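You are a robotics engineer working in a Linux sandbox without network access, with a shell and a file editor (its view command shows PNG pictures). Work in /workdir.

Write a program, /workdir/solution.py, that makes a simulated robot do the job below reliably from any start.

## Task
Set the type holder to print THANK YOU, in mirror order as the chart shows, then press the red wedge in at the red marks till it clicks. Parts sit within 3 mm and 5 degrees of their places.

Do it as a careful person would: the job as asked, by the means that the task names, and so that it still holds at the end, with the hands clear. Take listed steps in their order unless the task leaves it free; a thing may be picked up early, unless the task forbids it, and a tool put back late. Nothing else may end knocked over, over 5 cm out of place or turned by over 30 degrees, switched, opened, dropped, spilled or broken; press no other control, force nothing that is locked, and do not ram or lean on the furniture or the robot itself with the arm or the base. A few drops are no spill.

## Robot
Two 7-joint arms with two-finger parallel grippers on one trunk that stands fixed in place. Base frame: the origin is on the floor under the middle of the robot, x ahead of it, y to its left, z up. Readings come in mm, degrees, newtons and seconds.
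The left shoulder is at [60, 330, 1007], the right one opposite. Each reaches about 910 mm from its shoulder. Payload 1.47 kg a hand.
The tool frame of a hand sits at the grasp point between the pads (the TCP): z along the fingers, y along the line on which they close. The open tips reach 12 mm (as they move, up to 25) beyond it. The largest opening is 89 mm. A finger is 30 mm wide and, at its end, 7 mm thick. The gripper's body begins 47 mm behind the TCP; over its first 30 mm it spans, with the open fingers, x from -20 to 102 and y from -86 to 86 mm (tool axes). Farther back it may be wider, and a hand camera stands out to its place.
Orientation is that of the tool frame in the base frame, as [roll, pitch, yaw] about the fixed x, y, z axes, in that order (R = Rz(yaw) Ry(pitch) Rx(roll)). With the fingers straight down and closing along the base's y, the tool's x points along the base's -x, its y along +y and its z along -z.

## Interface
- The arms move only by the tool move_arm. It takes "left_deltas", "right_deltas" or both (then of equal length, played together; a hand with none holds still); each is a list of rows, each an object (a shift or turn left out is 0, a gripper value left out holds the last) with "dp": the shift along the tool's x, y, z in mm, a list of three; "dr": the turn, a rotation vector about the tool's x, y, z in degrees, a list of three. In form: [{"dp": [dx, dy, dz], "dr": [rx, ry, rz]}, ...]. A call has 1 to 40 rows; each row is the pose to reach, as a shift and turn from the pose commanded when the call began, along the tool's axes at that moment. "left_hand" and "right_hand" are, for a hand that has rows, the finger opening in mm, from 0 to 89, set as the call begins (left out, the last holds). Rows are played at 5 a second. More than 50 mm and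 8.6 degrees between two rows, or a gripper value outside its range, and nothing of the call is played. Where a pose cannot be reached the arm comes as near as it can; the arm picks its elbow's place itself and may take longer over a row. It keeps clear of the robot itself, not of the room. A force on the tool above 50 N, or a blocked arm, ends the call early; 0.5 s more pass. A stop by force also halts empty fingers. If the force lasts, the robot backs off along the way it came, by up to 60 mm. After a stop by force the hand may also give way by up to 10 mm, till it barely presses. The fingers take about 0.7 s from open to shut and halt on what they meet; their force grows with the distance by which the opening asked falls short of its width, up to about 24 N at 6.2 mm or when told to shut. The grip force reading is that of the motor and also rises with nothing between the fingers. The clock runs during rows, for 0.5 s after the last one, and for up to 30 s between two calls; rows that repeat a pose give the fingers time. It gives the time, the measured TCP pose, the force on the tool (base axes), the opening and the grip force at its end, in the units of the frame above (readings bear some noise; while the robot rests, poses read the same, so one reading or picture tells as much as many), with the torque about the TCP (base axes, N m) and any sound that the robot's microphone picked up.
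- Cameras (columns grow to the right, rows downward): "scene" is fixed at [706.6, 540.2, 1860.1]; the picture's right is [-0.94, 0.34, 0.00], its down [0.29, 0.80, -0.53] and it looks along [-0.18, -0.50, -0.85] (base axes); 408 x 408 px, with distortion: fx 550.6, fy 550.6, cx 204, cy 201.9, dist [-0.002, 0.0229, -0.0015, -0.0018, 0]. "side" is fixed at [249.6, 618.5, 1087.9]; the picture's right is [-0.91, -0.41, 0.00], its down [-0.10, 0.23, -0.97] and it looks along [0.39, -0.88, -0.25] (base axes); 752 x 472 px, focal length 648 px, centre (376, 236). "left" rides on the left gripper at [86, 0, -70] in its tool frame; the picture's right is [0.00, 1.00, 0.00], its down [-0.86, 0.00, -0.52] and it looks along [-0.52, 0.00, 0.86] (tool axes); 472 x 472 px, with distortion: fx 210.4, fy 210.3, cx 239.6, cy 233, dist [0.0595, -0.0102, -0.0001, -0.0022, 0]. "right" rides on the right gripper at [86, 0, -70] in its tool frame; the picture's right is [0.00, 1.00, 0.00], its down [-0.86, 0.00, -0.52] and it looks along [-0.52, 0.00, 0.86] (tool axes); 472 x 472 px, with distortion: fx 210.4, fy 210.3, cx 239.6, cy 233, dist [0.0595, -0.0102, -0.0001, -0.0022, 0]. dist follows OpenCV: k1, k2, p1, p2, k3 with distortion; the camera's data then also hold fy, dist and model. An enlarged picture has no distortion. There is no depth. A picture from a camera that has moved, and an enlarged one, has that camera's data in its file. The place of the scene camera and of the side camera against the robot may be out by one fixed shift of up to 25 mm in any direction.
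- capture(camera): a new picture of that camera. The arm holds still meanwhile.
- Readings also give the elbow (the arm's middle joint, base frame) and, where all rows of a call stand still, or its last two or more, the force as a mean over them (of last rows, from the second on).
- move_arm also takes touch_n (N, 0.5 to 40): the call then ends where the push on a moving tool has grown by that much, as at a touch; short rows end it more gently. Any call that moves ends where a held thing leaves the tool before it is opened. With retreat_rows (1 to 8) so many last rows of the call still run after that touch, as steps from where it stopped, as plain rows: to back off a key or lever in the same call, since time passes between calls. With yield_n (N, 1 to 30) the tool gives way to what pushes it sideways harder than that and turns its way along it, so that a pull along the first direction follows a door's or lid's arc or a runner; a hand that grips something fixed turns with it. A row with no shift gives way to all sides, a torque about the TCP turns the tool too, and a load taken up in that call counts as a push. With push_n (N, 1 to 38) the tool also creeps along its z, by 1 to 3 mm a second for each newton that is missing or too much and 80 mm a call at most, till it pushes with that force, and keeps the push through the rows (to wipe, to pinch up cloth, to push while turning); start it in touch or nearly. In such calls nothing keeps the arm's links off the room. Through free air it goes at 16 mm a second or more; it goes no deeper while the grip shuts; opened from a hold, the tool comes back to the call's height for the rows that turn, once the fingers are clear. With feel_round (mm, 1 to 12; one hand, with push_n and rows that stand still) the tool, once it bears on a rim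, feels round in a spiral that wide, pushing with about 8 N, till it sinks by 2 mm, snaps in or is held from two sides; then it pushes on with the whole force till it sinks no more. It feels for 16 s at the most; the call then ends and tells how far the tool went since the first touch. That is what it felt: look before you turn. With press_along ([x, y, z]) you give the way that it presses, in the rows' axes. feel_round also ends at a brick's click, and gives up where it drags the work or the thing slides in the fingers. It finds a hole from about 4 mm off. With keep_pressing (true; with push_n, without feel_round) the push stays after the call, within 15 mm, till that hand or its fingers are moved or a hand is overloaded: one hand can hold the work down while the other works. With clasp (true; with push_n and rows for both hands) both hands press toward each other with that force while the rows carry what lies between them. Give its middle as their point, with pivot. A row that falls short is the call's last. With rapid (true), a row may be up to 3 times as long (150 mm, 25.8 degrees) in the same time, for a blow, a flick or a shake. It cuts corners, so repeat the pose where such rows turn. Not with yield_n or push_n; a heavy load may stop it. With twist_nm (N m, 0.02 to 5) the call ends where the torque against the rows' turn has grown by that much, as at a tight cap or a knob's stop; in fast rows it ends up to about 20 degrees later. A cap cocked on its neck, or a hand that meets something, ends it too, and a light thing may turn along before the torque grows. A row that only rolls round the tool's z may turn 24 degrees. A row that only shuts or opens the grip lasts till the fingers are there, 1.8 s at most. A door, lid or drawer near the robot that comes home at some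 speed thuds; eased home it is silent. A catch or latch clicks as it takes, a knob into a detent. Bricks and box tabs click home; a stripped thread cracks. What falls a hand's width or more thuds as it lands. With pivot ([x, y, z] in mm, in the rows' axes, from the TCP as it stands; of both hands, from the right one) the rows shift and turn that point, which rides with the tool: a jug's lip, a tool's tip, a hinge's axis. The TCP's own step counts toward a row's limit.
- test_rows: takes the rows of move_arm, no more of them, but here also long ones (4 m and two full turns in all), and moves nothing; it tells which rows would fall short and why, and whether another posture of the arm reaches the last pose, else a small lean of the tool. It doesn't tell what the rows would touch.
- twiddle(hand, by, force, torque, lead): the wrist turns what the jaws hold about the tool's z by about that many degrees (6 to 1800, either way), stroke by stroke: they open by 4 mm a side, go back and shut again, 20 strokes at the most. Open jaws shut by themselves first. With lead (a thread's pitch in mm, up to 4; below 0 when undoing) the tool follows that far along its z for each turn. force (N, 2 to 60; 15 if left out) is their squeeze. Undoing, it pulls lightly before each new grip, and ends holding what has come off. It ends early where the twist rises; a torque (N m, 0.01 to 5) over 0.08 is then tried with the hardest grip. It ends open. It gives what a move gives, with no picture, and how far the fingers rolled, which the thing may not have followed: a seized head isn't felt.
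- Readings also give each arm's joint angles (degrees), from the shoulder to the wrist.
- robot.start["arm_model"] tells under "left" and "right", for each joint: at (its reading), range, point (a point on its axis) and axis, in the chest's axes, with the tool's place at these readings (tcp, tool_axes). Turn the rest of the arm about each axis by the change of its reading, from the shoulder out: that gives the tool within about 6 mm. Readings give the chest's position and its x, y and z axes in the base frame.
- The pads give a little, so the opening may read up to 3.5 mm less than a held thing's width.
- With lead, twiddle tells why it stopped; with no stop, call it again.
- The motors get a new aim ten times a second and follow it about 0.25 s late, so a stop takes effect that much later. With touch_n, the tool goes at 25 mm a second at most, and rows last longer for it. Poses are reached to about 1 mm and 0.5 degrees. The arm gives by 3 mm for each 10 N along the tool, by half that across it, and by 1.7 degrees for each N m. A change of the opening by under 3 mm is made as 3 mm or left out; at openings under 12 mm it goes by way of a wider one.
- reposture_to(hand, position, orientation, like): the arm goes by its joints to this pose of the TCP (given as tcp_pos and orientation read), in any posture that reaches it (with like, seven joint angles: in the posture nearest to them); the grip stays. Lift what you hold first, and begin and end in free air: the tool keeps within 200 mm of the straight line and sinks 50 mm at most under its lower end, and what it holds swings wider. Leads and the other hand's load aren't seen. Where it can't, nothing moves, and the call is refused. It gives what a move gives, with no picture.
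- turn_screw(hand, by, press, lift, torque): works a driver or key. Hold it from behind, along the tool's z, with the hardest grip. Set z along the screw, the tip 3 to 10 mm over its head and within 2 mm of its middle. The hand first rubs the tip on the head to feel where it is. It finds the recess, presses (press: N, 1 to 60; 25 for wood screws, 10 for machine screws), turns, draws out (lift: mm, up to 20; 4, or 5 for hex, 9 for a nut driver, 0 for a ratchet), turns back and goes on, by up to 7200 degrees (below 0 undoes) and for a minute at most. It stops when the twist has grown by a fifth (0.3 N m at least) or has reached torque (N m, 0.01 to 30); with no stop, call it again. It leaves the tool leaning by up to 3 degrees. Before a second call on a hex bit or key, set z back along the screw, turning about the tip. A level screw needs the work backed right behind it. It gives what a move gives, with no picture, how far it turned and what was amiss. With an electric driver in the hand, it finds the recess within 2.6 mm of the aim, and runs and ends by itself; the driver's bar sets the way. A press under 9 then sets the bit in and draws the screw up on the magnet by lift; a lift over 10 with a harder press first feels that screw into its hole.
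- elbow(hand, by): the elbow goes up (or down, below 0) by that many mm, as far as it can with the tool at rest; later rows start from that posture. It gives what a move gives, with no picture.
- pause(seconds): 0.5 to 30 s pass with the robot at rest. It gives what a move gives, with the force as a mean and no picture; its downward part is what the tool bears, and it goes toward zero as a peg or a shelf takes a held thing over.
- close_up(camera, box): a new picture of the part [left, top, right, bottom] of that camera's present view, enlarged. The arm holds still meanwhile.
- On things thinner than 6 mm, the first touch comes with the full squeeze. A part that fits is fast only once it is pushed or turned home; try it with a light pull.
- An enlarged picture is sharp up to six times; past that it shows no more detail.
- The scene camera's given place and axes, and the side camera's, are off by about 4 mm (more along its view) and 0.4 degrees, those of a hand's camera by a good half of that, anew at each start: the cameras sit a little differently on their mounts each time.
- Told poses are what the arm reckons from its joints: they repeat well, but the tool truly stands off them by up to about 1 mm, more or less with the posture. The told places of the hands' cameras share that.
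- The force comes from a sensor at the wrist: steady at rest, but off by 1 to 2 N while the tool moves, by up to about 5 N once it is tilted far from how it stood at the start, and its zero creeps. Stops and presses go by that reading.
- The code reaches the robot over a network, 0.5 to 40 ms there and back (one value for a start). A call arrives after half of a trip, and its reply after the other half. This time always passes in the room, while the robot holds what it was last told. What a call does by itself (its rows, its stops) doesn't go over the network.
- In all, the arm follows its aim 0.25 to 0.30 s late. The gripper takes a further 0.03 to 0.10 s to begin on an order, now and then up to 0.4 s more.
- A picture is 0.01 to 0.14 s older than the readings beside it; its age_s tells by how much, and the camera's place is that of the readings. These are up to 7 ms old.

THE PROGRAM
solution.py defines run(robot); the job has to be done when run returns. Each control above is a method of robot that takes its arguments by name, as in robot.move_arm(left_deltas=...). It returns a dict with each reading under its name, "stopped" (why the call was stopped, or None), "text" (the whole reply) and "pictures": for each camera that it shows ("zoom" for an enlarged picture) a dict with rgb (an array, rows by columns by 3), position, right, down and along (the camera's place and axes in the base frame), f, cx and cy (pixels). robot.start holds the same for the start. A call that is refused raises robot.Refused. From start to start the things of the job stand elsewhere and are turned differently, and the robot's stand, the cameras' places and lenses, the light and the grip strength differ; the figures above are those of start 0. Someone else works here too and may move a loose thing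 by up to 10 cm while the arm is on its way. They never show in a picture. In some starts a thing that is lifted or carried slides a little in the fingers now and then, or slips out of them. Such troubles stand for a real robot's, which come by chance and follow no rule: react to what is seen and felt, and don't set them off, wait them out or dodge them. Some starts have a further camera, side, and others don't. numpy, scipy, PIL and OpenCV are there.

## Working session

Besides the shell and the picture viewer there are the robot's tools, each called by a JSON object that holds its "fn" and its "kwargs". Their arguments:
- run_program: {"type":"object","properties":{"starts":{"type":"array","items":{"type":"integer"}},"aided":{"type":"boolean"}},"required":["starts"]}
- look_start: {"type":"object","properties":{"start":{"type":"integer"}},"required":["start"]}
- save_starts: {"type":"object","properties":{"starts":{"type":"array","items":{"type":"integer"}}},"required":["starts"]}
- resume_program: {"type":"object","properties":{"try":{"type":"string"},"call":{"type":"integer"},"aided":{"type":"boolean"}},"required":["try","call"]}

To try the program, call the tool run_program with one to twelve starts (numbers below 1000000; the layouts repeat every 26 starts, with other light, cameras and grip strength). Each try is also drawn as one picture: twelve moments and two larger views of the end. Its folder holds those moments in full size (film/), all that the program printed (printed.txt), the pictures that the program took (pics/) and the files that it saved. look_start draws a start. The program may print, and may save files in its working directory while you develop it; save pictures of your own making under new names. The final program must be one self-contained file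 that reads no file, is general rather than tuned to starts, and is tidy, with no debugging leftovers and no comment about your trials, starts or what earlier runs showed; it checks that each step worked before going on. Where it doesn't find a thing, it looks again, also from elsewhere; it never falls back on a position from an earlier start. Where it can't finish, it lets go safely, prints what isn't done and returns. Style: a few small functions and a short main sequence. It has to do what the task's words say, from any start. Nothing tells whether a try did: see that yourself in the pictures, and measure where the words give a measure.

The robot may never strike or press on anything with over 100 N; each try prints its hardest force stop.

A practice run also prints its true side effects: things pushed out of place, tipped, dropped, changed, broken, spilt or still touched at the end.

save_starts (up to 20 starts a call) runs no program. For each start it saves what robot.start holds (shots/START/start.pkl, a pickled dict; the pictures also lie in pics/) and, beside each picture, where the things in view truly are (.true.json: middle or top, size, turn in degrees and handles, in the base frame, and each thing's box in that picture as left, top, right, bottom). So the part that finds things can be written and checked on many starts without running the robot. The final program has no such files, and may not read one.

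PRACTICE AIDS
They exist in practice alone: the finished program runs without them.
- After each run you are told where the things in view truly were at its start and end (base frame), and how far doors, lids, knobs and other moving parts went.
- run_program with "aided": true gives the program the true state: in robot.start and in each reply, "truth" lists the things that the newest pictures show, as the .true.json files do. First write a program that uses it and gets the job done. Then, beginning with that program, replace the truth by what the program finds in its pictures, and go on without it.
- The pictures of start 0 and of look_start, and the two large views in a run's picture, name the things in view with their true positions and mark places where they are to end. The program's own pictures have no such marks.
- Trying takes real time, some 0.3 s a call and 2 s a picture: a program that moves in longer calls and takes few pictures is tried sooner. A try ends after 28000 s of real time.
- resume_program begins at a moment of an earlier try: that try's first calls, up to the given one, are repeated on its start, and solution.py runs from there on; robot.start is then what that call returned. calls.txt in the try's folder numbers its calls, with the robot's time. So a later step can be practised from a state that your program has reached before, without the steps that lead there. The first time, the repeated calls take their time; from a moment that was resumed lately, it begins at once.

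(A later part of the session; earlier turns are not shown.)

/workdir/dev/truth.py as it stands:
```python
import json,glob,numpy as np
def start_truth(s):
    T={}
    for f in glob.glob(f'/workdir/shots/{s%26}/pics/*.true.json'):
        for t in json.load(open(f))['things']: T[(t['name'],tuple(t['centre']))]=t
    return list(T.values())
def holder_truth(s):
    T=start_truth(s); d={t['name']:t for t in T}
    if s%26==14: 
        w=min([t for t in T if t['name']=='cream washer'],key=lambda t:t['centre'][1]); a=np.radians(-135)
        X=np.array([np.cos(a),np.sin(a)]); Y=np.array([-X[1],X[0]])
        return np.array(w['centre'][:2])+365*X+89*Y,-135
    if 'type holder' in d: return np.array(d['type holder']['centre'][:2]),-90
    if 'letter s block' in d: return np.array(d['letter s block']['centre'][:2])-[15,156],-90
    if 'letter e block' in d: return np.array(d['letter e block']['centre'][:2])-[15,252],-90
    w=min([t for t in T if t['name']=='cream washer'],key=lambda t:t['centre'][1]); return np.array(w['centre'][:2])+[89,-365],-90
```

```bash
cd /workdir; cat src/e_find.py src/f_read.py src/g_bench.py
```

```text
# ---------------------------------------------------------------- finding pieces

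RESTING = [pose(yaw=yaw, pitch=pitch, roll=roll) for pitch, roll, turn in (
    (0, 0, 180), (0, 180, 180), (90, 0, 360), (0, 90, 360)) for yaw in range(0, turn, 10)]
LEANING = [pose(yaw=yaw) @ pose(**{axis: angle}) for axis in ('pitch', 'roll') for angle in (25, 67, 113)
           for yaw in range(0, 360, 12)]


def coloured_patches(view, shape, lead):
    """Outlines of the patches in the colour of the wedge, or of the pads; these are pinker than wood by the lead."""
    colours = cv2.GaussianBlur(view.colours, (0, 0), 0.9)
    orange = colours[..., 0] - colours[..., 1]
    pink = orange - 0.7 * (colours[..., 1] - colours[..., 2])
    wood = np.median(pink[orange >= min(0.17, orange.max())]).clip(-0.09, 0.02)
    mask = np.uint8((pink > 0.4) & (orange > 0.55))
    if shape is BLOCK:
        mask = np.uint8((pink > wood + lead) & (orange > 0.27) & (cv2.dilate(mask, np.ones((11, 11))) == 0))
    return cv2.findContours(mask, cv2.RETR_EXTERNAL, cv2.CHAIN_APPROX_NONE)[0]


def patch_at(view, shape, place, lead):
    """A mask, at half the picture's size, of the most likely coloured patch near a place."""
    scale, mask = view.scale(place), np.zeros(view.colours.shape[:2], np.uint8)

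    def merit(patch):
        distance = -min(0, cv2.pointPolygonTest(patch, view.pixels(place).tolist(), True)) / scale
        return min(cv2.contourArea(patch) / scale ** 2, 60) * np.exp(-(distance / 16) ** 2)

    patch = max(coloured_patches(view, shape, lead), key=merit, default=None)
    if patch is not None and merit(patch) > 3:
        cv2.drawContours(mask, [patch], 0, 1, -1)
    return mask[::2, ::2].copy()


def middle_of(mask):
    moments = cv2.moments(mask)
    return np.array([moments['m10'], moments['m01']]) / (moments['m00'] + 1e-9)


def paint(view, shape, T):
    """Where a piece at the pose T would show its bright colour, at half the picture's size."""
    mask, eye = np.zeros(np.array(view.colours.shape[:2]) // 2, np.uint8), apply(inv(T), view.eye)
    for solid in sorted(shape.solids, key=lambda solid: (solid is shape.solids[-1]) == (eye[2] > 10)):
        corners = cv2.convexHull(np.round(8 * view.pixels(apply(T, solid.corners))).astype(np.int32))
        cv2.fillConvexPoly(mask, corners, int(solid is shape.solids[-1]), shift=4)
    return mask


def overlap(a, b):
    return cv2.countNonZero(a & b) / (cv2.countNonZero(a | b) + 1)


def settle(shape, T, eye, holder):
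    """Slide a pose along the line of sight until the piece rests on the lowest level that has room for it."""
    sight = T[:3, 3] - eye
    for level in (TABLE_TOP, BOARD_TOP, CHANNEL_FLOOR, 0):
        drop = holder[2, 3] + level - apply(T, shape.hull.corners)[:, 2].min()
        rested = pose(*sight * drop / sight[2]) @ T
        if gap(apply(inv(holder) @ rested, shape.points), [BOARD, *HOLDER_WALLS]).min() > -2.5:
            break
    return rested


def fit_to_patch(view, shape, patch, holder, turns, freedoms, guesses, blinds):
    """Try the turns on a coloured patch and refine the best on the edges. Returns a score from 0 to 1 and a pose."""
    spot = 2 * middle_of(patch)

    def placed(T):
        T = pose(*view.on_level(spot, holder[2, 3] - 15)) @ T
        for _ in range(2):
            shift = view.on_level(spot, T[2, 3]) - view.on_level(2 * middle_of(paint(view, shape, T)), T[2, 3])
            T = settle(shape, pose(*shift) @ T, view.eye, holder)
        return overlap(paint(view, shape, T), patch), T

    def refined(T, reaches):
        share, T = fit_edges(view, shape.outline, T, freedoms, reaches, blinds)
        return share * (0.6 + 0.4 * overlap(paint(view, shape, T), patch)), settle(shape, T, view.eye, holder)

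    fits = [*((1, T) for T in guesses), *map(placed, turns)]
    for count, reaches in ((24, (2.5, 1.3)), (4, (1.5, 1)), (2, (1, 0.7))):
        fits = [refined(T, reaches) for _, T in sorted(fits, key=lambda fit: -fit[0])[:count]]
    return best(fits)


def fit_piece(view, shape, place, holder, guesses, blinds):
    """The score and the pose of the piece that a view shows near a place."""
    found = 0, pose(*place)
    for lead, turns, freedoms in ((0.14, RESTING, SLIDING), (0.09, RESTING, SLIDING), (0.14, LEANING, TUMBLING)):
        patch = patch_at(view, shape, place, lead)
        if found[0] < GOOD_FIT and patch.any():
            fit = fit_to_patch(view, shape, patch, holder, turns, freedoms, guesses, blinds)
            found = fit if fit[0] > found[0] + 0.04 else found
    return found


# ---------------------------------------------------------------- reading type

@functools.cache
def stencil(sign):
    """A sign as it stands on a printing face, mirrored, at four pixels to the millimetre."""
    canvas, turn = np.zeros((200, 200), np.uint8), np.linspace(0, 2 * np.pi, 200)
    if sign == 'flower':
        curve = np.array([np.cos(turn), np.sin(turn)]) * (42 + 38 * abs(np.cos(4 * turn)) ** 0.7)
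        cv2.circle(cv2.fillPoly(canvas, [(100 + curve.T).astype(np.int32)], 255), (100, 100), 17, 0, -1)
    elif sign == 'heart':
        curve = np.array([16 * np.sin(turn) ** 3, np.cos(np.outer(turn, (1, 2, 3, 4))) @ (-13, 5, 2, 1)])
        cv2.fillPoly(canvas, [(100 + 5 * curve.T).astype(np.int32)], 255)
    else:
        cv2.putText(canvas, sign, (30, 160), cv2.FONT_HERSHEY_SIMPLEX, 5, 255, 22)
    left, top, width, height = cv2.boundingRect(canvas)
    columns, rows = (41, 46) if sign.isupper() else (48, 48)
    ink = cv2.resize(canvas[top:top + height, left:left + width][:, ::-1], (columns, rows), interpolation=cv2.INTER_AREA)
    return cv2.GaussianBlur(np.pad(ink, ((7, 7), (1, 1))).astype(np.float32), (0, 0), 1.5)


def ink_on(view, face):
    """How dark a face of a block is all over, at four pixels to the millimetre."""
    return -view.flatten(face, np.arange(-7, 7, 0.25), np.arange(9, -9, -0.25))[..., 0]


def likeness(ink, model):
    return cv2.matchTemplate(np.ascontiguousarray(ink), model, cv2.TM_CCOEFF_NORMED).max()


def read_block(view, T):
    """The sign on an upright block or None, its pose with the sign's head toward y, and whether that is certain.

    Letters that look the same upside down are told by the label on their front side.
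    """
    turns = T, T @ pose(yaw=180)
    score, sign, turn = max((likeness(ink_on(view, turns[turn] @ pose(z=13.5)), stencil(sign)), sign, turn)
                            for turn in (0, 1) for sign in SIGNS)
    if score < 0.74:
        return None, T, False
    if sign not in ('H', 'N', 'O'):
        return sign, turns[turn], True
    slant = unit(apply(inv(T), view.eye))[1]
    turn = int(slant > 0)
    ink = ink_on(view, turns[turn] @ pose(0, -10.85, 2.5, roll=90) @ np.diag([-0.8, 0.8, 1, 1]))
    labelled, blank = likeness(ink, stencil(sign)) > 0.65, ink[10:-10, 6:-6].std() < 0.09
    return (sign, turns[turn ^ int(blank)], True) if abs(slant) > 0.25 and labelled != blank else (sign, T, False)


# ---------------------------------------------------------------- the bench

class Piece:
    """A loose piece as last seen. It is known once its sign and its front side have been made out."""

    def __init__(self, shape, T):
        self.shape, self.pose = shape, T
        self.sign, self.known = ('wedge', True) if shape is WEDGE else (None, False)

    @property
    def place(self):
        return self.pose[:3, 3]

    @property
    def upright(self):
        return self.pose[2, 2] > 0.98

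    def solid(self):
        return self.shape.hull.moved(self.pose)


def apart(A, B):
    """The distance and the angle between two poses."""
    return norm(A[:3, 3] - B[:3, 3]), norm(turn_of(inv(A) @ B))


def agree(A, B, distance, angle):
    return all(np.less(apart(A, B), (distance, angle)))


class Bench:
    """The two arms, and what they have seen of the holder and the pieces."""

    def __init__(self, robot):
        self.robot, self.pieces, self.line, self.surveys = robot, [], [], 0
        self.arms = [Arm(robot, side, self) for side in ('right', 'left')]

    def furnish(self, holder, doubt=0):
        """Place the holder and all that stands round it; the walls are taken nearer by the doubt."""
        self.holder = holder
        self.fixtures = [solid.moved(holder) for solid in (BOARD, HOLDER, CHART, TABLE, *NEIGHBOUR)]
        self.fixtures += [wall.moved(holder @ pose(-doubt, -doubt)) for wall in WALLS]

    def solids(self, without=None):
        return self.fixtures + [piece.solid() for piece in self.pieces if piece is not without]

    def make_way(self, arm=None):
        """Park the arms, all but one."""
        for other in self.arms:
            if other is not arm and not agree(other.aim, other.rest, 10, 10):
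                other.travel(other.rest)

    def look_at(self, point, distance, sights=(), spins=(0, 180, 90, 135, 45, 270), arms=None):
        """Bring a camera to bear on a point: along one of the sights (bearing, lean), or as steeply as it can."""
        solids = self.solids()
        for sight, arm in itertools.product((*sights, 0, 20, 35), arms or self.arms):
            outward = point - arm.pivots[0]
            bearing, lean = sight if np.ndim(sight) else (np.degrees(np.arctan2(outward[1], outward[0])), sight)
            for spin in spins:
                slanted = pose(*point, yaw=bearing, pitch=-lean) @ pose(yaw=yaw_of(self.holder) + spin - bearing)
                T = slanted @ pose(-70, 0, distance - 70) @ DOWNWARD
                if hand_gap(T, 60, solids) > 15 and arm.posture(T) is not None:
                    self.make_way(arm)
                    if arm.route(T):
                        arm.travel(T)
                        arm.grip(60)
                        if arm.calibrate():
                            return arm
        raise Trouble('no camera can be brought to bear on a place')

    def blinds(self, place):
        """What may hide a part of a piece at a place."""
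        return ([piece.solid() for piece in self.pieces if 12 < norm(piece.place - place) < 60]
                + [wall.moved(self.holder) for wall in HOLDER_WALLS[1:] if wall.distance(apply(inv(self.holder), place)) < 30])

    def refit_holder(self, view, blinds=()):
        """Adjust the holder's place to the edges of its top."""
        blinds = [*blinds, *(piece.solid() for piece in self.pieces), CHART.moved(self.holder)]
        share, T = fit_edges(view, lambda eye: HOLDER_RIM, self.holder, SLIDING, (3, 2, 1.2, 0.8, 0.6), blinds)
        if share < 0.5:
            raise Trouble('the holder is not where it was')
        self.furnish(T)

    def find_holder(self):
        """Find the holder from afar and then from above, and feel how high it is."""
        picture = self.robot.close_up(camera='scene', box=[0, 0, 408, 408])['pictures']['zoom']
        self.furnish(match_holder(View(picture), pose(600, -200, HOLDER_TOP), 500, 4, range(0, 360, 5))[1], doubt=25)
        self.make_way()
        arm = self.look_at(self.holder[:3, 3], 290, spins=(90, 135, 45, 0, 180))
        view = arm.close_up(self.holder[:3, 3], 170)
        score, T = match_holder(view, self.holder, 44, 2, range(-5, 6))
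        if score < 0.5:
            raise Trouble('the holder is not to be seen')
        self.furnish(T)
        self.refit_holder(arm.close_up(self.holder[:3, 3], 125))

    def study(self, view, shape, place):
        """Enter the piece that a view shows near a place, in the stead of what was thought to be there."""
        guesses = [piece.pose for piece in self.pieces if piece.shape is shape and norm(piece.place - place) < 20]
        score, T = fit_piece(view, shape, place, self.holder, guesses, self.blinds(place))
        if score < 0.5:
            return None
        piece = Piece(shape, T)
        for old in [old for old in self.pieces if norm(old.place - T[:3, 3]) < 10]:
            self.pieces.remove(old)
            for turned in (T, T @ pose(yaw=180)):
                if old.shape is shape and agree(old.pose, turned, 5, 10):
                    piece, old.pose = old, turned
        if piece.upright and not piece.known:
            sign, piece.pose, piece.known = read_block(view, piece.pose)
            piece.sign = sign or piece.sign
        self.pieces.append(piece)
        return piece

    def scan(self, arm, view):
        """Study each coloured patch on the table that is not yet accounted for."""
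        blinds = [solid.moved(self.holder) for solid in (CHART, *NEIGHBOUR, *RED_MARKS)]
        for shape in (BLOCK, WEDGE):
            for patch in coloured_patches(view, shape, 0.14):
                place, foot = (view.on_level(patch.mean((0, 1)), self.holder[2, 3] + z) for z in (-8, TABLE_TOP))
                known = [piece.solid() for piece in self.pieces if piece.known or not piece.upright]
                if (cv2.contourArea(patch) > 12 * view.scale(place) ** 2 and norm((place - view.eye)[:2]) < 280
                        and TABLE.distance(apply(inv(self.holder), foot)) < 12
                        and not any(solid.hides(view.eye, foot) for solid in blinds + known)):
                    self.study(arm.close_up(place, 30), shape, place)

    def look_round(self, place, spin=90):
        """Scan the part of the table round a place."""
        arm = self.look_at(np.append(place[:2], self.holder[2, 3] + BOARD_TOP), 290,
                           spins=spin + np.array([0, 45, -45, 90, -90, 180]))
        for left in (0, 222):
            self.scan(arm, arm.picture(left, 0, 250))

    def survey(self):
        """Look the whole table over, each time from other places."""
        shift, spin = ((0, 90), (40, 180), (-40, 0), (20, 270))[self.surveys % 4]
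        self.surveys += 1
        for x, y in ((240, 90), (240, -80), (0, -50), (-220, -80), (-220, 100)):
            self.look_round(apply(self.holder, (x + shift, y, 0)), spin)

    def inspect(self, piece):
        """Look closely at a piece's top and front."""
        bearings = sorted(yaw_of(piece.pose) + np.array([-90, 90]), key=lambda bearing: -np.cos(np.radians(bearing)))
        self.confirm(self.look_at(piece.place, 170, [(bearing, 25) for bearing in bearings]), piece)

    def holds(self, piece, slot):
        """Whether a look from the front shows the piece sitting in its slot, the right way round."""
        arm = self.look_at(piece.place, 170, [(yaw_of(self.holder) + 90, 25)], spins=(90, 135, 45, 0, 180))
        self.refit_holder(arm.close_up(piece.place, 110))
        view = arm.close_up(piece.place, 30)
        share, T = best(fit_edges(view, piece.shape.outline, self.holder @ slot @ pose(x), SLIDING, (1.5, 1, 0.7),
                                  self.blinds(piece.place)) for x in (0, -2, 2))
        sign, turned, _ = read_block(view, T) if piece.shape is BLOCK else ('wedge', T, True)
        if share < 0.5 or sign != piece.sign:
            return False
        piece.pose = T if sign == 'flower' else turned
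        return agree(piece.pose, self.holder @ slot, 2.5, 4)

    def confirm(self, arm, piece):
        """Make sure that a piece is where it was thought to be, and see what else is round it."""
        found = self.study(arm.close_up(piece.place, 30), piece.shape, piece.place) is piece
        if not found and piece in self.pieces:
            self.pieces.remove(piece)
        self.scan(arm, arm.close_up(piece.place, 90))
        if not found:
            raise Trouble('a piece is not where it was')
```

```bash
cd /workdir; cat src/h_plan.py src/i_handle.py; cat dev/x_log.py dev/lib.py
```

```text
# ---------------------------------------------------------------- planning grasps

HOVER, LIFT = pose(z=60), pose(z=40)
FINGER_REACH, FINGER_ROOM, SPARE_OPENING = 25, 1.7, 9
GRASP_ANGLES = [quarter + angle for quarter in range(0, 360, 90) for angle in (0, 20, 35, 55, 70)]
STANDING = [pose(yaw=yaw) for yaw in range(0, 360, 45)]
LYING = [turn @ pose(pitch=pitch, roll=roll) for turn in STANDING for pitch, roll in ((90, 0), (-90, 0), (0, 90), (0, -90))]


@functools.cache
def bites(shape, axis, angle):
    """The grasps across one axis of a piece from one angle, as tool poses in its frame, the firmest first."""
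    attitude = frame(np.roll(np.eye(3), axis - 1, axis=0), 0) @ pose(pitch=angle)
    face = grid(*(np.arange(size) + 0.5 - size / 2 if index != axis else [0] for index, size in enumerate(shape.size)))
    found = []
    for offset, depth in itertools.product(np.linspace(-11.5, 11.5, 11), range(4, -8, -1)):
        grasp = attitude @ pose(offset, 0, depth - FINGER_REACH)
        x, _, z = apply(inv(grasp), face).T
        area = np.sum((abs(x) < 15) & (z < FINGER_REACH))
        found += [(abs(offset) - area, grasp)] * int(area > 55)
    return [grasp for _, grasp in sorted(found, key=lambda pair: pair[0])]


def grasp_width(shape, grasp):
    return round(shape.size @ abs(grasp[:3, 1]))


def finger_room(shape, grasp, T, solids):
    """The room that the hand has when it takes or leaves a piece at the pose T."""
    width = grasp_width(shape, grasp)
    return min(hand_gap(T @ grasp, opening, solids) for opening in (width + SPARE_OPENING, width))


def near(solids, T):
    return [solid for solid in solids if solid.distance(T[:3, 3]) < 170]


def points_down(tool, slope):
    """Whether the fingers point downward, and close along a line that slopes by no more than that."""
    return tool[2, 2] < -0.5 and abs(tool[2, 1]) < slope


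def can_reach(arm, tool, slope):
    return points_down(tool, slope) and all(arm.posture(up @ tool) is not None for up in (np.eye(4), HOVER))


def all_ways(bench, shape):
    """Each arm with each angle at which it may hold a piece, and the grasps from that angle."""
    return [(arm, [grasp @ pose(yaw=flip) for grasp in bites(shape, axis, angle)])
            for axis, angle, flip, arm in itertools.product(range(3), GRASP_ANGLES, (0, 180), bench.arms)]


def moves(bench, shape, ways, T, targets, solids):
    """Each target to which a piece can be brought from the pose T, with the arm and the grasp for it."""
    @functools.cache
    def takes(index):
        (arm, grasps), around = ways[index], near(solids, T)
        return can_reach(arm, T @ grasps[0], 0.35) and [
            grasp for grasp in grasps if finger_room(shape, grasp, T, around) > FINGER_ROOM]

    def awkwardness(index, target):
        arm, grasps = ways[index]
        leans = sum((1 + (end @ grasps[0])[2, 2]) ** 2 for end in (T, target))
        return leans + 0.01 * bench.arms.index(arm) + 0.005 * abs(grasps[0][2, 1])

    for target in targets:
        around = near(solids, target)
        fitting = ((ways[index][0], grasp, target)
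                   for index in sorted(range(len(ways)), key=lambda index: awkwardness(index, target))
                   if points_down(target @ ways[index][1][0], 0.1) and takes(index)
                   and can_reach(ways[index][0], target @ ways[index][1][0], 0.1)
                   for grasp in takes(index) if finger_room(shape, grasp, target, around) > FINGER_ROOM)
        yield from itertools.islice(fitting, 1)


def resting_poses(bench, piece, turns):
    """Poses of a piece on free parts of the board, the roomy and near ones first."""
    spots = apply(bench.holder, grid(range(-250, 251, 10), range(-50, 121, 10), [BOARD_TOP]))
    room = gap(spots + (0, 0, 20), [solid for solid in bench.solids(without=piece)
                                    if solid.corners[:, 2].max() > spots[0, 2] + 1])
    merit = np.minimum(room, 50) - 0.05 * norm(spots - piece.place, axis=1) - 0.08 * norm(spots - bench.arms[0].pivots[0], axis=1)
    chosen = []
    for spot in spots[room > 22][np.argsort(-merit[room > 22])]:
        if all(norm(spot - other) > 45 for other in chosen):
            chosen.append(spot)
    turns = [frame(bench.holder[:3, :3], 0) @ turn for turn in turns]
    return [pose(*spot - (0, 0, apply(turn, piece.shape.hull.corners)[:, 2].min())) @ turn
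            for spot in chosen[:14] for turn in turns]


def plan_move(bench, piece, slot):
    """A move that sets a piece into its slot, or else one that brings it a step nearer to that."""
    solids, ways = bench.solids(without=piece), all_ways(bench, piece.shape)
    steps = [[slot], resting_poses(bench, piece, STANDING), resting_poses(bench, piece, LYING)]

    square = [(arm, grasps) for arm, grasps in ways if grasps[0][2, 2] < -0.9 and abs(grasps[0][1, 1]) > 0.9]

    def options(T, step):
        return moves(bench, piece.shape, ways if step else square, T, steps[step], solids)

    for step in range(0 if piece.known else 1, 3):
        for arm, grasp, target in itertools.islice(options(piece.pose, step), 30):
            if step == 0 or any(options(target, step - 1)):
                return arm, grasp, target
    raise Trouble('there is no way to move a piece')


# ---------------------------------------------------------------- handling pieces

def glide_freely(arm, goal, **options):
    stopped = arm.glide(goal, **options)['stopped']
    if stopped:
        raise Trouble(stopped)


def rise(bench, arm):
    """Go straight up until the fingers and their load are above the pieces."""
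    arm.glide(pose(z=max(5, bench.holder[2, 3] + 70 - arm.aim[2, 3])) @ arm.aim, step=8)


def pick_up(bench, arm, piece, grasp):
    width = grasp_width(piece.shape, grasp)
    if not arm.calibrated:
        bench.look_at(piece.place, 290, arms=[arm])
    bench.make_way(arm)
    arm.grip(width + SPARE_OPENING)
    arm.travel(HOVER @ piece.pose @ grasp)
    glide_freely(arm, arm.aim)
    bench.confirm(arm, piece)
    if finger_room(piece.shape, grasp, piece.pose, bench.solids(without=piece)) < 0.5:
        raise Trouble('the fingers have no room')
    bench.pieces.remove(piece)
    glide_freely(arm, pose(z=32) @ piece.pose @ grasp, hold=1)
    glide_freely(arm, piece.pose @ grasp, step=4, touch_n=4)
    arm.grip(0)
    if abs(arm.opening - width) > 2:
        arm.grip(arm.opening + SPARE_OPENING)
        raise Trouble('a piece is not well in the fingers')
    arm.loaded = True
    glide_freely(arm, HOVER @ arm.aim, step=10, hold=1)


def grasp_seen(arm, shape, grasp):
    """The grasp as the camera shows it, for a piece may have slid in the fingers; None if it can't be made out."""
    T = arm.tool @ inv(grasp)
    view, (across, closing, down) = arm.close_up(T[:3, 3], 30), arm.tool[:3, :3].T
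    fits = []
    for x, z, turn in grid(range(-6, 7, 3), range(-6, 7, 3), range(-16, 17, 8)):
        guess = frame(Rotation.from_rotvec(turn * closing, degrees=True).as_matrix() @ T[:3, :3],
                      T[:3, 3] + x * across + z * down)
        share, seen = fit_edges(view, shape.outline, guess, shifts_and_turn(closing), (1.5, 1, 0.6))
        fits.append((share - np.dot(apart(T, seen), (0.02, 0.003)), seen))
    score, seen = best(fits)
    return inv(seen) @ arm.tool if score > 0.45 else None


def carry(arm, shape, grasp, target):
    """Bring the piece in the fingers over a target. Returns the grasp as it is then."""
    arm.travel(LIFT @ target @ grasp, apply(inv(grasp), shape.points))
    glide_freely(arm, arm.aim)
    if arm.opening < 5:
        raise Trouble('a piece has slipped out')
    return grasp_seen(arm, shape, grasp)


def let_go(bench, arm):
    arm.grip(arm.opening + SPARE_OPENING)
    arm.loaded = False
    rise(bench, arm)


def put_down(bench, arm, shape, grasp, target):
    seen = carry(arm, shape, grasp, target)
    goal = target @ (grasp if seen is None else seen)
    glide_freely(arm, pose(z=20) @ goal, hold=0)
    if not arm.glide(pose(z=4) @ goal, step=3, touch_n=3, hold=1)['stopped']:
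        arm.glide(pose(z=-8) @ goal, step=0.7, touch_n=2)
    let_go(bench, arm)


def set_aside(bench, arm, piece, grasp):
    """Put what the fingers hold on a free part of the board, or failing that straight down."""
    targets = resting_poses(bench, piece, STANDING) + resting_poses(bench, piece, LYING)
    solids = bench.solids()
    for target in targets:
        if (can_reach(arm, target @ grasp, 0.1) and finger_room(piece.shape, grasp, target, solids) > 0.5
                and arm.route(LIFT @ target @ grasp, apply(inv(grasp), piece.shape.points))):
            return put_down(bench, arm, piece.shape, grasp, target)
    arm.glide(pose(z=-110) @ arm.aim, step=3, touch_n=2)
    let_go(bench, arm)


def insert(bench, arm, shape, grasp, slot):
    """Lower a piece into the channel; a block goes in a little way off its neighbour and is slid up to it."""
    grasp = carry(arm, shape, grasp, bench.holder @ slot)
    if grasp is None or finger_room(shape, grasp, bench.holder @ slot, bench.solids()) < -1.5:
        raise Trouble('a piece has slid in the fingers')
    hand = box((-17, 17), (-45, 45), (-30, 27)).moved(arm.tool), shape.hull.moved(arm.tool @ inv(grasp))
    bench.refit_holder(arm.picture(86, 0, 300), hand)

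    def at(x, z):
        return bench.holder @ pose(x, 0, z) @ slot @ grasp

    aside = 3 if shape is BLOCK else 0
    glide_freely(arm, at(aside, 32), hold=1)
    glide_freely(arm, at(aside, 12), step=4, touch_n=4, hold=1)
    if shape is BLOCK:
        glide_freely(arm, at(aside, 2), step=1.2, touch_n=8, hold=1)
        arm.glide(at(-4, 2), step=0.5, touch_n=2)
        arm.glide(pose(z=-5) @ arm.aim, step=0.7, touch_n=3)
    else:
        arm.glide(at(0, 0), step=0.7, touch_n=5)
    let_go(bench, arm)


def move(bench, piece, slot):
    """Set a piece into its slot, or bring it a step nearer to that."""
    goal = bench.holder @ slot
    arm, grasp, target = plan_move(bench, piece, goal)
    try:
        pick_up(bench, arm, piece, grasp)
        if target is goal:
            insert(bench, arm, piece.shape, grasp, slot)
        else:
            put_down(bench, arm, piece.shape, grasp, target)
    except Trouble:
        rise(bench, arm)
        if arm.loaded and arm.opening > 5:
            set_aside(bench, arm, piece, grasp)
        arm.loaded = False
        bench.look_round((arm.tool @ inv(grasp))[:3, 3])
        raise
    piece.pose = target
    bench.pieces.append(piece)
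    if target is goal and (piece.shape is WEDGE or bench.holds(piece, slot)):
        bench.line.append(piece)
    else:
        bench.inspect(piece)


def work_on(bench, sign, slot):
    """Take the next step toward having the piece with a sign in its slot."""
    loose = [piece for piece in bench.pieces if piece not in bench.line]
    pieces = [piece for piece in loose if piece.sign == sign] or [piece for piece in loose if not piece.sign]
    if not pieces:
        return bench.survey()
    piece = min(pieces, key=lambda piece: apart(piece.pose, bench.holder @ slot)[0])
    if piece.upright and not piece.known:
        bench.inspect(piece)
    if piece.sign == sign or not piece.upright:
        move(bench, piece, slot)
    elif not piece.sign:
        bench.pieces.remove(piece)


def set_piece(bench, sign, slot):
    count = len(bench.line)
    for _ in range(20):
        try:
            work_on(bench, sign, slot)
        except Trouble as trouble:
            print(f'{sign}: {trouble}')
        if len(bench.line) > count:
            return
    raise Trouble(f'the {sign} is not set')


def press_wedge(bench):
    arm = bench.arms[0]
    over = bench.holder @ pose(99.5, 0, CHANNEL_FLOOR + 24 + FINGER_REACH) @ DOWNWARD
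    arm.travel(LIFT @ over)
    arm.grip(0)
    arm.glide(pose(z=14) @ over)
    for force in (5, 10, 15, 20, 25, 30):
        reply = arm.glide(pose(z=-12) @ over, step=0.8, touch_n=5)
        print(reply['text'][-100:] if 'lick' in reply['text'] else '', end='')
    arm.glide(LIFT @ over)


def run(robot):
    bench = Bench(robot)
    bench.find_holder()
    for sign, slot in [*zip(LINE, SLOTS), ('wedge', WEDGE_SLOT)]:
        set_piece(bench, sign, slot)
    press_wedge(bench)
    bench.make_way()


# ---- dev logging
import pickle, traceback, time as _time
_run=run
def run(robot):
    np.set_printoptions(precision=1,suppress=True,linewidth=200)
    f=open('log.txt','w'); S=dict(n=0,b=None); rec=[]
    def L(*a): print(*a,file=f,flush=True)
    def hf(T):
        b=S['b']
        if b is None or not hasattr(b,'holder'): return T[:3,3]
        A=inv(b.holder)@T; return f"{A[:3,3]} y{yaw_of(A):.1f} t{np.degrees(np.arccos(min(1,abs(A[2,2])))):.1f}{'' if A[2,2]>0 else 'd'}"
    def wrap(name):
        g=getattr(robot,name)
        def w(**k):
            r=g(**k); S['n']+=1; S['r']=r; S['t']=r.get('time',S.get('t')); return r
        setattr(robot,name,w)
    for n in ('move_arm','reposture_to','close_up','pause'): wrap(n)
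    def dump(name,a):
        b=S['b']
        pickle.dump(dict(holder=b.holder,pieces=[(p.shape is WEDGE,p.pose,p.sign,p.known,p in b.line) for p in b.pieces],arms=[(x.joints,x.aim,x.tool,x.opening) for x in b.arms],args=[x.pose if isinstance(x,Piece) else x for x in a if isinstance(x,(np.ndarray,Piece))]),open(f"state_{S['n']}_{name}.pkl",'wb'))
    def patch(owner,name,after):
        g=owner[name] if isinstance(owner,dict) else getattr(owner,name)
        def w(*a,**k):
            try: r=g(*a,**k)
            except Trouble as e:
                L(S['n'],'!!',name,e); dump(name,a); raise
            after(r,*a,**k); return r
        if isinstance(owner,dict): owner[name]=w
        else: setattr(owner,name,w)
    G=globals()
    def snd(r): return ' '.join(f'{k}={v}' for k,v in r.items() if k not in robot.start and k!='truth')+' '.join(l for l in r['text'].split('\n') if 'lick' in l or 'thud' in l or 'ound' in l)
    patch(Bench,'__init__',lambda r,b,rb:S.update(b=b))
    patch(Arm,'glide',lambda r,a,goal,**k:L(S['n'],'  gl',a.side[0],hf(a.tool),'e',(a.tool-goal)[:3,3]@S['b'].holder[:3,:3],'F',a.force@S['b'].holder[:3,:3],'w',a.opening,k.get('touch_n',''),(r['stopped'] or '')[:60],snd(r)))
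    patch(Arm,'travel',lambda r,a,goal,*x:L(S['n'],'  tr',a.side[0],hf(a.tool),a.joints.round().astype(int),snd(S['r'])))
    patch(Arm,'calibrate',lambda r,a:(L('cal',a.side,r,a.mount_error[:3,3]) if not S.get(a.side) else None,S.update({a.side:r})))
    patch(G,'fit_piece',lambda r,v,sh,p,*x:(L(S['n'],' fit','W' if sh is WEDGE else 'B',round(r[0],2),hf(r[1])),rec.append((S['n'],'piece',sh is WEDGE,r[1],v.axes,v.eye,v.focal,v.centre))))
    patch(G,'read_block',lambda r,*a:L('   read',r[0],r[2]))
    def pb(r,sc):
        pass
    def pf(r,v,ef,T,fr,re,bl=()):
        if S.get('trace'):
            p=apply(r[1],ef(apply(inv(r[1]),v.eye))[:,0]); p=p[np.all([v.shows(p),*(~b.hides(v.eye,p) for b in bl)],axis=0)]
            S.setdefault('fits',[]).append((r[0],r[1],T,(S['n'],'edges',p,v.axes,v.eye,v.focal,v.centre)))
    patch(G,'fit_edges',pf)
    def traced(owner,name):
        g=owner[name] if isinstance(owner,dict) else getattr(owner,name)
        def w(*a,**k):
            S['trace']=S.get('trace',0)+1; S['fits']=[]
            try: return g(*a,**k)
            finally:
                S['trace']-=1
                if S['fits']:
                    sc,T,T0,r=max(S['fits'],key=lambda f:f[0]); T0=S['fits'][0][2]; rec.append(r)
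                    L(S['n'],' ',name,round(sc,2),'n',len(r[2]),'d',(T-T0)[:3,3]@S['b'].holder[:3,:3],turn_of(inv(T0)@T)); S['fits']=[]
        owner.__setitem__(name,w) if isinstance(owner,dict) else setattr(owner,name,w)
    traced(G,'grasp_seen'); traced(Bench,'refit_holder'); traced(Bench,'holds')
    patch(Bench,'find_holder',lambda r,b:L('holder',b.holder[:3,3],yaw_of(b.holder)))
    patch(Bench,'survey',lambda r,b:L('SURVEY',[(p.sign,p.known,apply(inv(b.holder),p.place)[:2].round().astype(int).tolist()) for p in b.pieces]))
    patch(G,'plan_move',lambda r,b,p,s:L(S['n'],'PLAN',p.sign,hf(p.pose),'->',hf(r[2]),r[0].side,'grasp',r[1][:3,3],r[1][:3,2]))
    patch(G,'work_on',lambda *a:None)
    patch(G,'set_piece',lambda r,b,sg,sl:L(S['n'],'SET',sg,hf(b.line[-1].pose),'want',sl[0,3],'time',S['t']))
    try: _run(robot)
    except Exception: L(traceback.format_exc()); print(traceback.format_exc()[-300:])
    pickle.dump(rec,open('rec.pkl','wb'))
import sys,time,glob,pickle,json; sys.path.insert(0,'/workdir/dev')
from truth import *
exec(''.join(open(f).read() for f in sorted(glob.glob('/workdir/src/[a-z]_*.py'))))
np.set_printoptions(precision=2,suppress=True,linewidth=170)
def load(run):
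    D=pickle.load(open(glob.glob(f'/workdir/runs/{run}')[-1]+'/data.pkl','rb'))
    for l in D['log']: l['pic']['rgb']=cv2.imdecode(l['pic']['rgb'],1)
    return D
def view_of(l):
    v=View(l['pic'],np.eye(4) if l['tool'] is None else l['tool']@l['lens']@inv(l['tool'])); v.rgb=l['pic']['rgb']; return v
def draw(v,pts,col=(0,255,0),im=None,r=1):
    im=v.rgb.copy() if im is None else im
    for u in v.pixels(pts):
        if abs(u).max()<5000: cv2.circle(im,tuple(np.round(u*16).astype(int).tolist()),int(r*16),col,-1,cv2.LINE_AA,4)
    return im
def label(im,t,y=14,s=0.45):
    cv2.putText(im,str(t),(2,y),0,s,(0,0,0),3); cv2.putText(im,str(t),(2,y),0,s,(255,255,255),1); return im
def sheet(ims,cols,size=None,out='/workdir/v/a.png',texts=None):
    if size: ims=[cv2.resize(i,(size,size*i.shape[0]//i.shape[1]),interpolation=cv2.INTER_AREA) for i in ims]
    if texts: ims=[label(i.copy(),t,12,0.38) for i,t in zip(ims,texts)]
    ims=list(ims)
    while len(ims)%cols: ims.append(ims[0]*0)
    cv2.imwrite(out,np.vstack([np.hstack(ims[i:i+cols]) for i in range(0,len(ims),cols)])[...,::-1])
def true_holder(s):
    H,A=holder_truth(s) if s%26!=17 else (np.array([681,-105]),-90)
    if s%26==14: H=np.array([443,-520])
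    return pose(*H,773,yaw=A)
STARTS=(58,85,117,144,160,197,224,252,283)
def true_pose(s,name,c):
    t=min([t for t in start_truth(s) if t['name']==name],key=lambda t:norm(np.subtract(t['centre'],c)))
    return t,pose(*t['centre'][:2],t['foot_top_z'][0]+13.5,yaw=t['yaw'])
def things(D):
    return {(t['name'],tuple(t['centre'])):t for l in D['log'] for t in (l['truth'] or []) if 'block' in t['name'] or 'wedge' in t['name']}
def true_pose(D,key):
    t=things(D)[key]
    return t,pose(*t['centre'][:2],t['foot_top_z'][0]+13.5,yaw=t['yaw'])

class Rb: pass
def restore(run,name='*'):
    run=sorted(glob.glob('/workdir/runs/'+run+'*'))[-1]; D=pickle.load(open(sorted(glob.glob(run+f'/state_{name}.pkl'))[0],'rb'))
    r=Rb(); r.start=pickle.load(open(f"/workdir/shots/{int(run.split('start')[1])%26}/start.pkl",'rb')); b=Bench(r); b.furnish(D['holder'])
    for w,T,sg,kn,ln in D['pieces']:
        p=Piece(WEDGE if w else BLOCK,T); p.sign,p.known=sg,kn; b.pieces.append(p); b.line+=[p]*ln
    for a,x in zip(b.arms,D['arms']): a.joints,a.aim,a.tool,a.opening=x
    return b,D['args']
```

```bash
cd /workdir; cat dev/lay.py; python3 dev/lay.py 2>&1 | head -60; cat dev/show.py dev/t17.py dev/truth.py; cat solution.py | tail -30; cat runs/017_start0/printed.txt | head -30
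```

```text
exec(open('/workdir/dev/lib.py').read())
for s in range(26):
    H=true_holder(s); out=[]
    for t in sorted(start_truth(s),key=lambda t:t['name']):
        n=t['name']
        if 'block' not in n and 'wedge' not in n: continue
        n=n.replace('letter ','').replace(' block','').replace('flower','*').replace('heart','<3').replace('red wedge','W')
        if n in 'sre': continue
        p=apply(inv(H),t['centre']); h=t['foot_top_z'][1]-t['foot_top_z'][0]
        out.append(f"{n}({p[0]:.0f},{p[1]:.0f}){'' if h>26 and abs(t.get('tilt',0))<5 or n=='W' else '_%d'%h}")
    print(s,H[:2,3].astype(int).tolist(),' '.join(out))
0 [631, -105] *(96,-53) *(-91,-58) <3(302,-23) a(-231,109) h(281,-105)_16 k(5,51) n(133,-106)_16 o(-25,-120) t(-223,-92)_22 u(-129,-115) y(-182,-103) W(227,96)
1 [681, -155] *(253,42) *(206,72) <3(110,49) a(-82,-52) h(337,-88) k(-95,47) n(-46,-51) o(273,117) t(5,-98) u(-113,-113) y(-210,-110) W(145,-135)
2 [631, -105] *(61,-57) *(203,108) <3(165,-17) a(-205,-106) h(72,-103) k(-117,-105)_22 n(321,135) o(171,43) t(-33,-110) u(-229,52) y(-192,30) W(56,50)
3 [631, -155] *(332,10) *(269,68) <3(152,-98)_16 a(-236,56) h(210,139) k(6,-94) n(270,-105) o(-51,-55) t(-175,-72) u(-264,-106) y(-158,146) W(94,-51)
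4 [631, -105] *(197,-108) *(325,3) <3(332,-87) a(-189,-54) h(181,-72) k(-240,79) n(95,56) o(309,63) t(-175,148) u(101,-112) y(-191,7) W(53,-70)
5 [631, -205] *(-108,-109)_16 *(81,-55) <3(116,-101) a(-11,-111) h(341,49) k(-169,155) n(336,-19) o(74,43) t(58,-116) u(-200,-58) y(-232,-127) W(262,-109)
6 [681, -105] *(177,107) *(328,-6) <3(209,26) a(-225,156) h(311,-81) k(-303,81)_16 n(198,-99)_16 o(59,-118) t(-104,-106) u(-5,-99) y(-256,-109) W(103,-110)
7 [631, -155] *(278,-46) *(239,89) <3(-29,-108) a(-241,-116) h(280,-105) k(-223,-24) n(166,130) o(210,210) t(-199,-91) u(25,-105)_22 y(-220,134) W(200,100)
8 [631, -105] *(328,130) *(232,83) <3(257,-115) a(-190,109) h(122,-62) k(-203,-108) n(-43,-72) o(242,-25) t(-183,-44) u(-125,-104)_16 y(-286,-102) W(133,-110)
9 [631, -105] *(36,-126) *(214,72) <3(225,-70) a(-7,-67) h(114,-52) k(-55,-108) n(19,52) o(211,115) t(91,-102)_16 u(174,-21) y(-244,-104) W(124,-102)
10 [681, -155] *(92,-100)_16 *(199,90) <3(243,94) a(-82,-101) h(314,-74) k(-36,-54) n(236,-93)_16 o(41,-110) t(-266,55) u(-227,-24) y(-135,-104)_22 W(156,89)
11 [631, -155] *(231,82) *(182,158) <3(261,1) a(-98,-54) h(271,105) k(-214,140) n(275,39) o(68,-46) t(-255,116) u(-60,-74) y(31,-110) W(167,35)
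12 [631, -155] *(306,-10)_16 *(170,-98)_16 <3(219,-101) a(-54,-103) h(332,95) k(55,51) n(117,57) o(77,-114) t(42,-66) u(-61,50) y(-236,69) W(127,-74)
13 [631, -105] *(329,25) *(334,68) <3(207,63) a(-143,-95) h(154,-115) k(-187,130) n(225,-111) o(276,-102) t(-234,-111) u(-303,177) y(89,-104) W(204,-21)
14 [443, -520] *(103,-117) *(255,-66) <3(218,-32) a(-188,102) h(255,120) k(33,-69) n(-20,-98)_16 o(206,135) t(-73,-97) u(-209,-16) y(-214,-93) W(52,-110)
15 [631, -205] *(258,-24) *(281,-111) <3(266,32) a(-155,141) h(85,49) k(19,47) n(91,-122) o(39,-114) t(-303,-56)_29 u(154,-98)_16 y(-223,-116) W(244,85)
16 [681, -105] *(-102,-107)_16 *(326,-71) <3(273,-3) a(-41,-129) h(322,-10) k(-306,-49)_31 n(176,34) o(114,-57) t(-212,38) u(108,50) y(-196,-108) W(78,-124)
17 [681, -105] *(330,33) *(-26,-100) <3(-123,-62) a(-155,192)_16 h(165,-45) k(-138,-113) n(139,-106) o(254,56) t(-233,-114) u(-163,119) y(17,-48) W(59,-73)
18 [681, -155] *(-54,-72) *(232,49) <3(68,-102) a(-103,-61) h(222,-1) k(-237,-110) n(196,-104) o(260,-111) t(-276,96) u(-305,-3)_16 y(-130,-108) W(276,32)
19 [631, -105] *(199,-22) *(287,-104) <3(22,-105) a(-170,120) h(333,-108) k(-218,-4) n(151,-113) o(220,92) t(-44,-105) u(9,-54) y(-212,96) W(229,-111)
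20 [681, -205] *(-96,-66) *(276,-108) <3(52,51) a(-272,143) h(320,44) k(-112,-117) n(-37,-113) o(249,113) t(-192,-106) u(-162,139) y(-288,-102) W(224,44)
21 [681, -155] *(343,34) *(88,-60) <3(124,-58) a(-86,-109) h(32,50) k(-197,109) n(324,-39) o(-68,-69) t(-246,92) u(-113,-63) y(2,-100)_16 W(107,-111)
22 [631, -205] *(44,-59) *(163,-45) <3(253,-47) a(-183,-87) h(309,-79) k(-237,-44) n(87,-111) o(345,17) t(-75,-73) u(-226,-119) y(-225,138) W(38,-110)
23 [681, -155] *(255,-69) *(-6,-67) <3(63,-75) a(-47,-54) h(211,126) k(-121,-55) n(312,53)_22 o(115,-54) t(-191,-105) u(89,50) y(-98,-107) W(209,27)
24 [631, -105] *(19,-105) *(185,-101) <3(145,-94) a(-280,-108) h(324,69) k(-267,61) n(156,124) o(232,-112) t(-164,124) u(-81,-60) y(-146,-98) W(228,-21)
25 [681, -205] *(298,1) *(266,-109) <3(230,109) a(-90,-57) h(108,-110) k(-169,-103)_16 n(227,38) o(45,-63) t(-261,-109) u(60,-116) y(-174,-24) W(173,49)
# show.py RUN n1 n2 ... : pictures with their fits
exec(open('/workdir/dev/lib.py').read())
import os
run=sorted(glob.glob('/workdir/runs/'+sys.argv[1]+'*'))[-1]; rec=pickle.load(open(run+'/rec.pkl','rb')); ims=[]; tx=[]
Z=dict(zip([int(l.split()[0]) for l in open(run+'/calls.txt') if 'close_up' in l],sorted(glob.glob(run+'/pics/*_zoom.png'))))
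for n in map(int,sys.argv[2:]):
    im=cv2.imread(Z[n])[...,::-1].copy()
    for r in rec:
        if r[0]!=n: continue
        v=View.__new__(View); v.axes,v.eye,v.focal,v.centre=r[-4:]
        if r[1]=='piece': T=r[3]; pts=apply(T,(WEDGE if r[2] else BLOCK).outline(apply(inv(T),v.eye))[:,0])
        else: pts=r[2]
        im=draw(v,pts,im=im,r=1.3)
    ims.append(im); tx.append(n)
c=int(os.environ.get('C',min(4,len(ims)))); sheet(ims,c,min(472,1600//c),texts=tx)
exec(open('/workdir/dev/lib.py').read())
from multiprocessing import Pool
class Rb: pass
def fake(s,rng):
    r=Rb(); r.start=pickle.load(open(f'/workdir/shots/{s}/start.pkl','rb')); b=Bench(r); H=true_holder(s); b.furnish(H); seen=set()
    for t in start_truth(s):
        n=t['name']
        if 'block' not in n and 'wedge' not in n: continue
        n=n.replace('letter ','').replace(' block','').replace('red ',''); n=n.upper() if len(n)==1 else n
        if n in 'SRE': continue
        lo,hi=t['foot_top_z']; h=hi-lo
        if n=='wedge': R=pose(yaw=rng.uniform(0,360))@pose(pitch=90); z=lo+6
        elif t['tilt']==0: R=pose(yaw=t['yaw']); z=lo+13.5
        elif h<18: R=pose(yaw=rng.uniform(0,360))@pose(pitch=90); z=lo+7.8
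        elif h<24: R=pose(yaw=rng.uniform(0,360))@pose(roll=90); z=lo+10.85
        else: R=pose(yaw=rng.uniform(0,360))@pose(pitch=90); z=lo+7.8
        p=Piece(WEDGE if n=='wedge' else BLOCK,pose(*t['centre'][:2],z)@R); p.sign=n; p.known=True; b.pieces.append(p)
    for n,x,y in (('S',-156,15),('R',-156,70),('E',-252,15)):
        p=Piece(BLOCK,H@pose(x,y,BOARD_TOP+13.5)); p.sign=n; b.pieces.append(p)
    return b
def one(s):
    b=fake(s,np.random.default_rng(s+SEED)); out=[]; t0=time.time()
    for sign,slot in [*zip(LINE,SLOTS),('wedge',WEDGE_SLOT)]:
        slot=b.holder@slot; P=[p for p in b.pieces if p.sign==sign and p not in b.line]
        if not P: out.append(sign+'?'); continue
        p=min(P,key=lambda p:norm(p.place-slot[:3,3])); txt=''
        for k in range(5):
            try: a,g,T=plan_move(b,p,slot)
            except Trouble: txt+=' FAIL'; T=slot; p.pose=T; break
            ln=lambda T:int(round(np.degrees(np.arccos(np.clip(-(T@g)[2,2],-1,1)))))
            if T is not slot or ln(p.pose) or ln(T): txt+=f" {a.side[0]}{grasp_width(p.shape,g)}:{ln(p.pose)}/{ln(T)}"+('' if T is slot else f"@{apply(inv(b.holder),T[:3,3])[:2].round().astype(int).tolist()}{'' if T[2,2]>.9 else '_'}".replace(' ',''))
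            p.pose=T
            if V: print(sign,txt,round(time.time()-t0,1),flush=True)
            if T is slot: break
        b.line.append(p)
        if txt: out.append(sign[:2]+txt)
    return f'{s} t{time.time()-t0:.0f} '+' | '.join(out)
SEED=int(sys.argv[1]); V=len(sys.argv)==3
if __name__=='__main__':
    for r in Pool(2).imap(one,[int(a) for a in sys.argv[2:]] or range(26)): print(r,flush=True)
import json,glob,numpy as np
def start_truth(s):
    T={}
    for f in glob.glob(f'/workdir/shots/{s%26}/pics/*.true.json'):
        for t in json.load(open(f))['things']: T[(t['name'],tuple(t['centre']))]=t
    return list(T.values())
def holder_truth(s):
    T=start_truth(s); d={t['name']:t for t in T}
    if s%26==14: 
        w=min([t for t in T if t['name']=='cream washer'],key=lambda t:t['centre'][1]); a=np.radians(-135)
        X=np.array([np.cos(a),np.sin(a)]); Y=np.array([-X[1],X[0]])
        return np.array(w['centre'][:2])+365*X+89*Y,-135
    if 'type holder' in d: return np.array(d['type holder']['centre'][:2]),-90
    if 'letter s block' in d: return np.array(d['letter s block']['centre'][:2])-[15,156],-90
    if 'letter e block' in d: return np.array(d['letter e block']['centre'][:2])-[15,252],-90
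    w=min([t for t in T if t['name']=='cream washer'],key=lambda t:t['centre'][1]); return np.array(w['centre'][:2])+[89,-365],-90
def run(robot):
    for F in (10,13,16):
        r=robot.move_arm(right_deltas=[{'dp':[0,0,0.6*(i+1)]} for i in range(25)],touch_n=F); print(F,r['right_tcp_pos'],r.get('heard'))
    r=robot.move_arm(right_deltas=[{'dp':[0,0,-40]}]*3); print(r.get('heard'))
10 [632.3, -204.4, 812.8] None
13 [632.5, -204.5, 812.7] None
16 [632.2, -204.3, 811.6] snap
None
```

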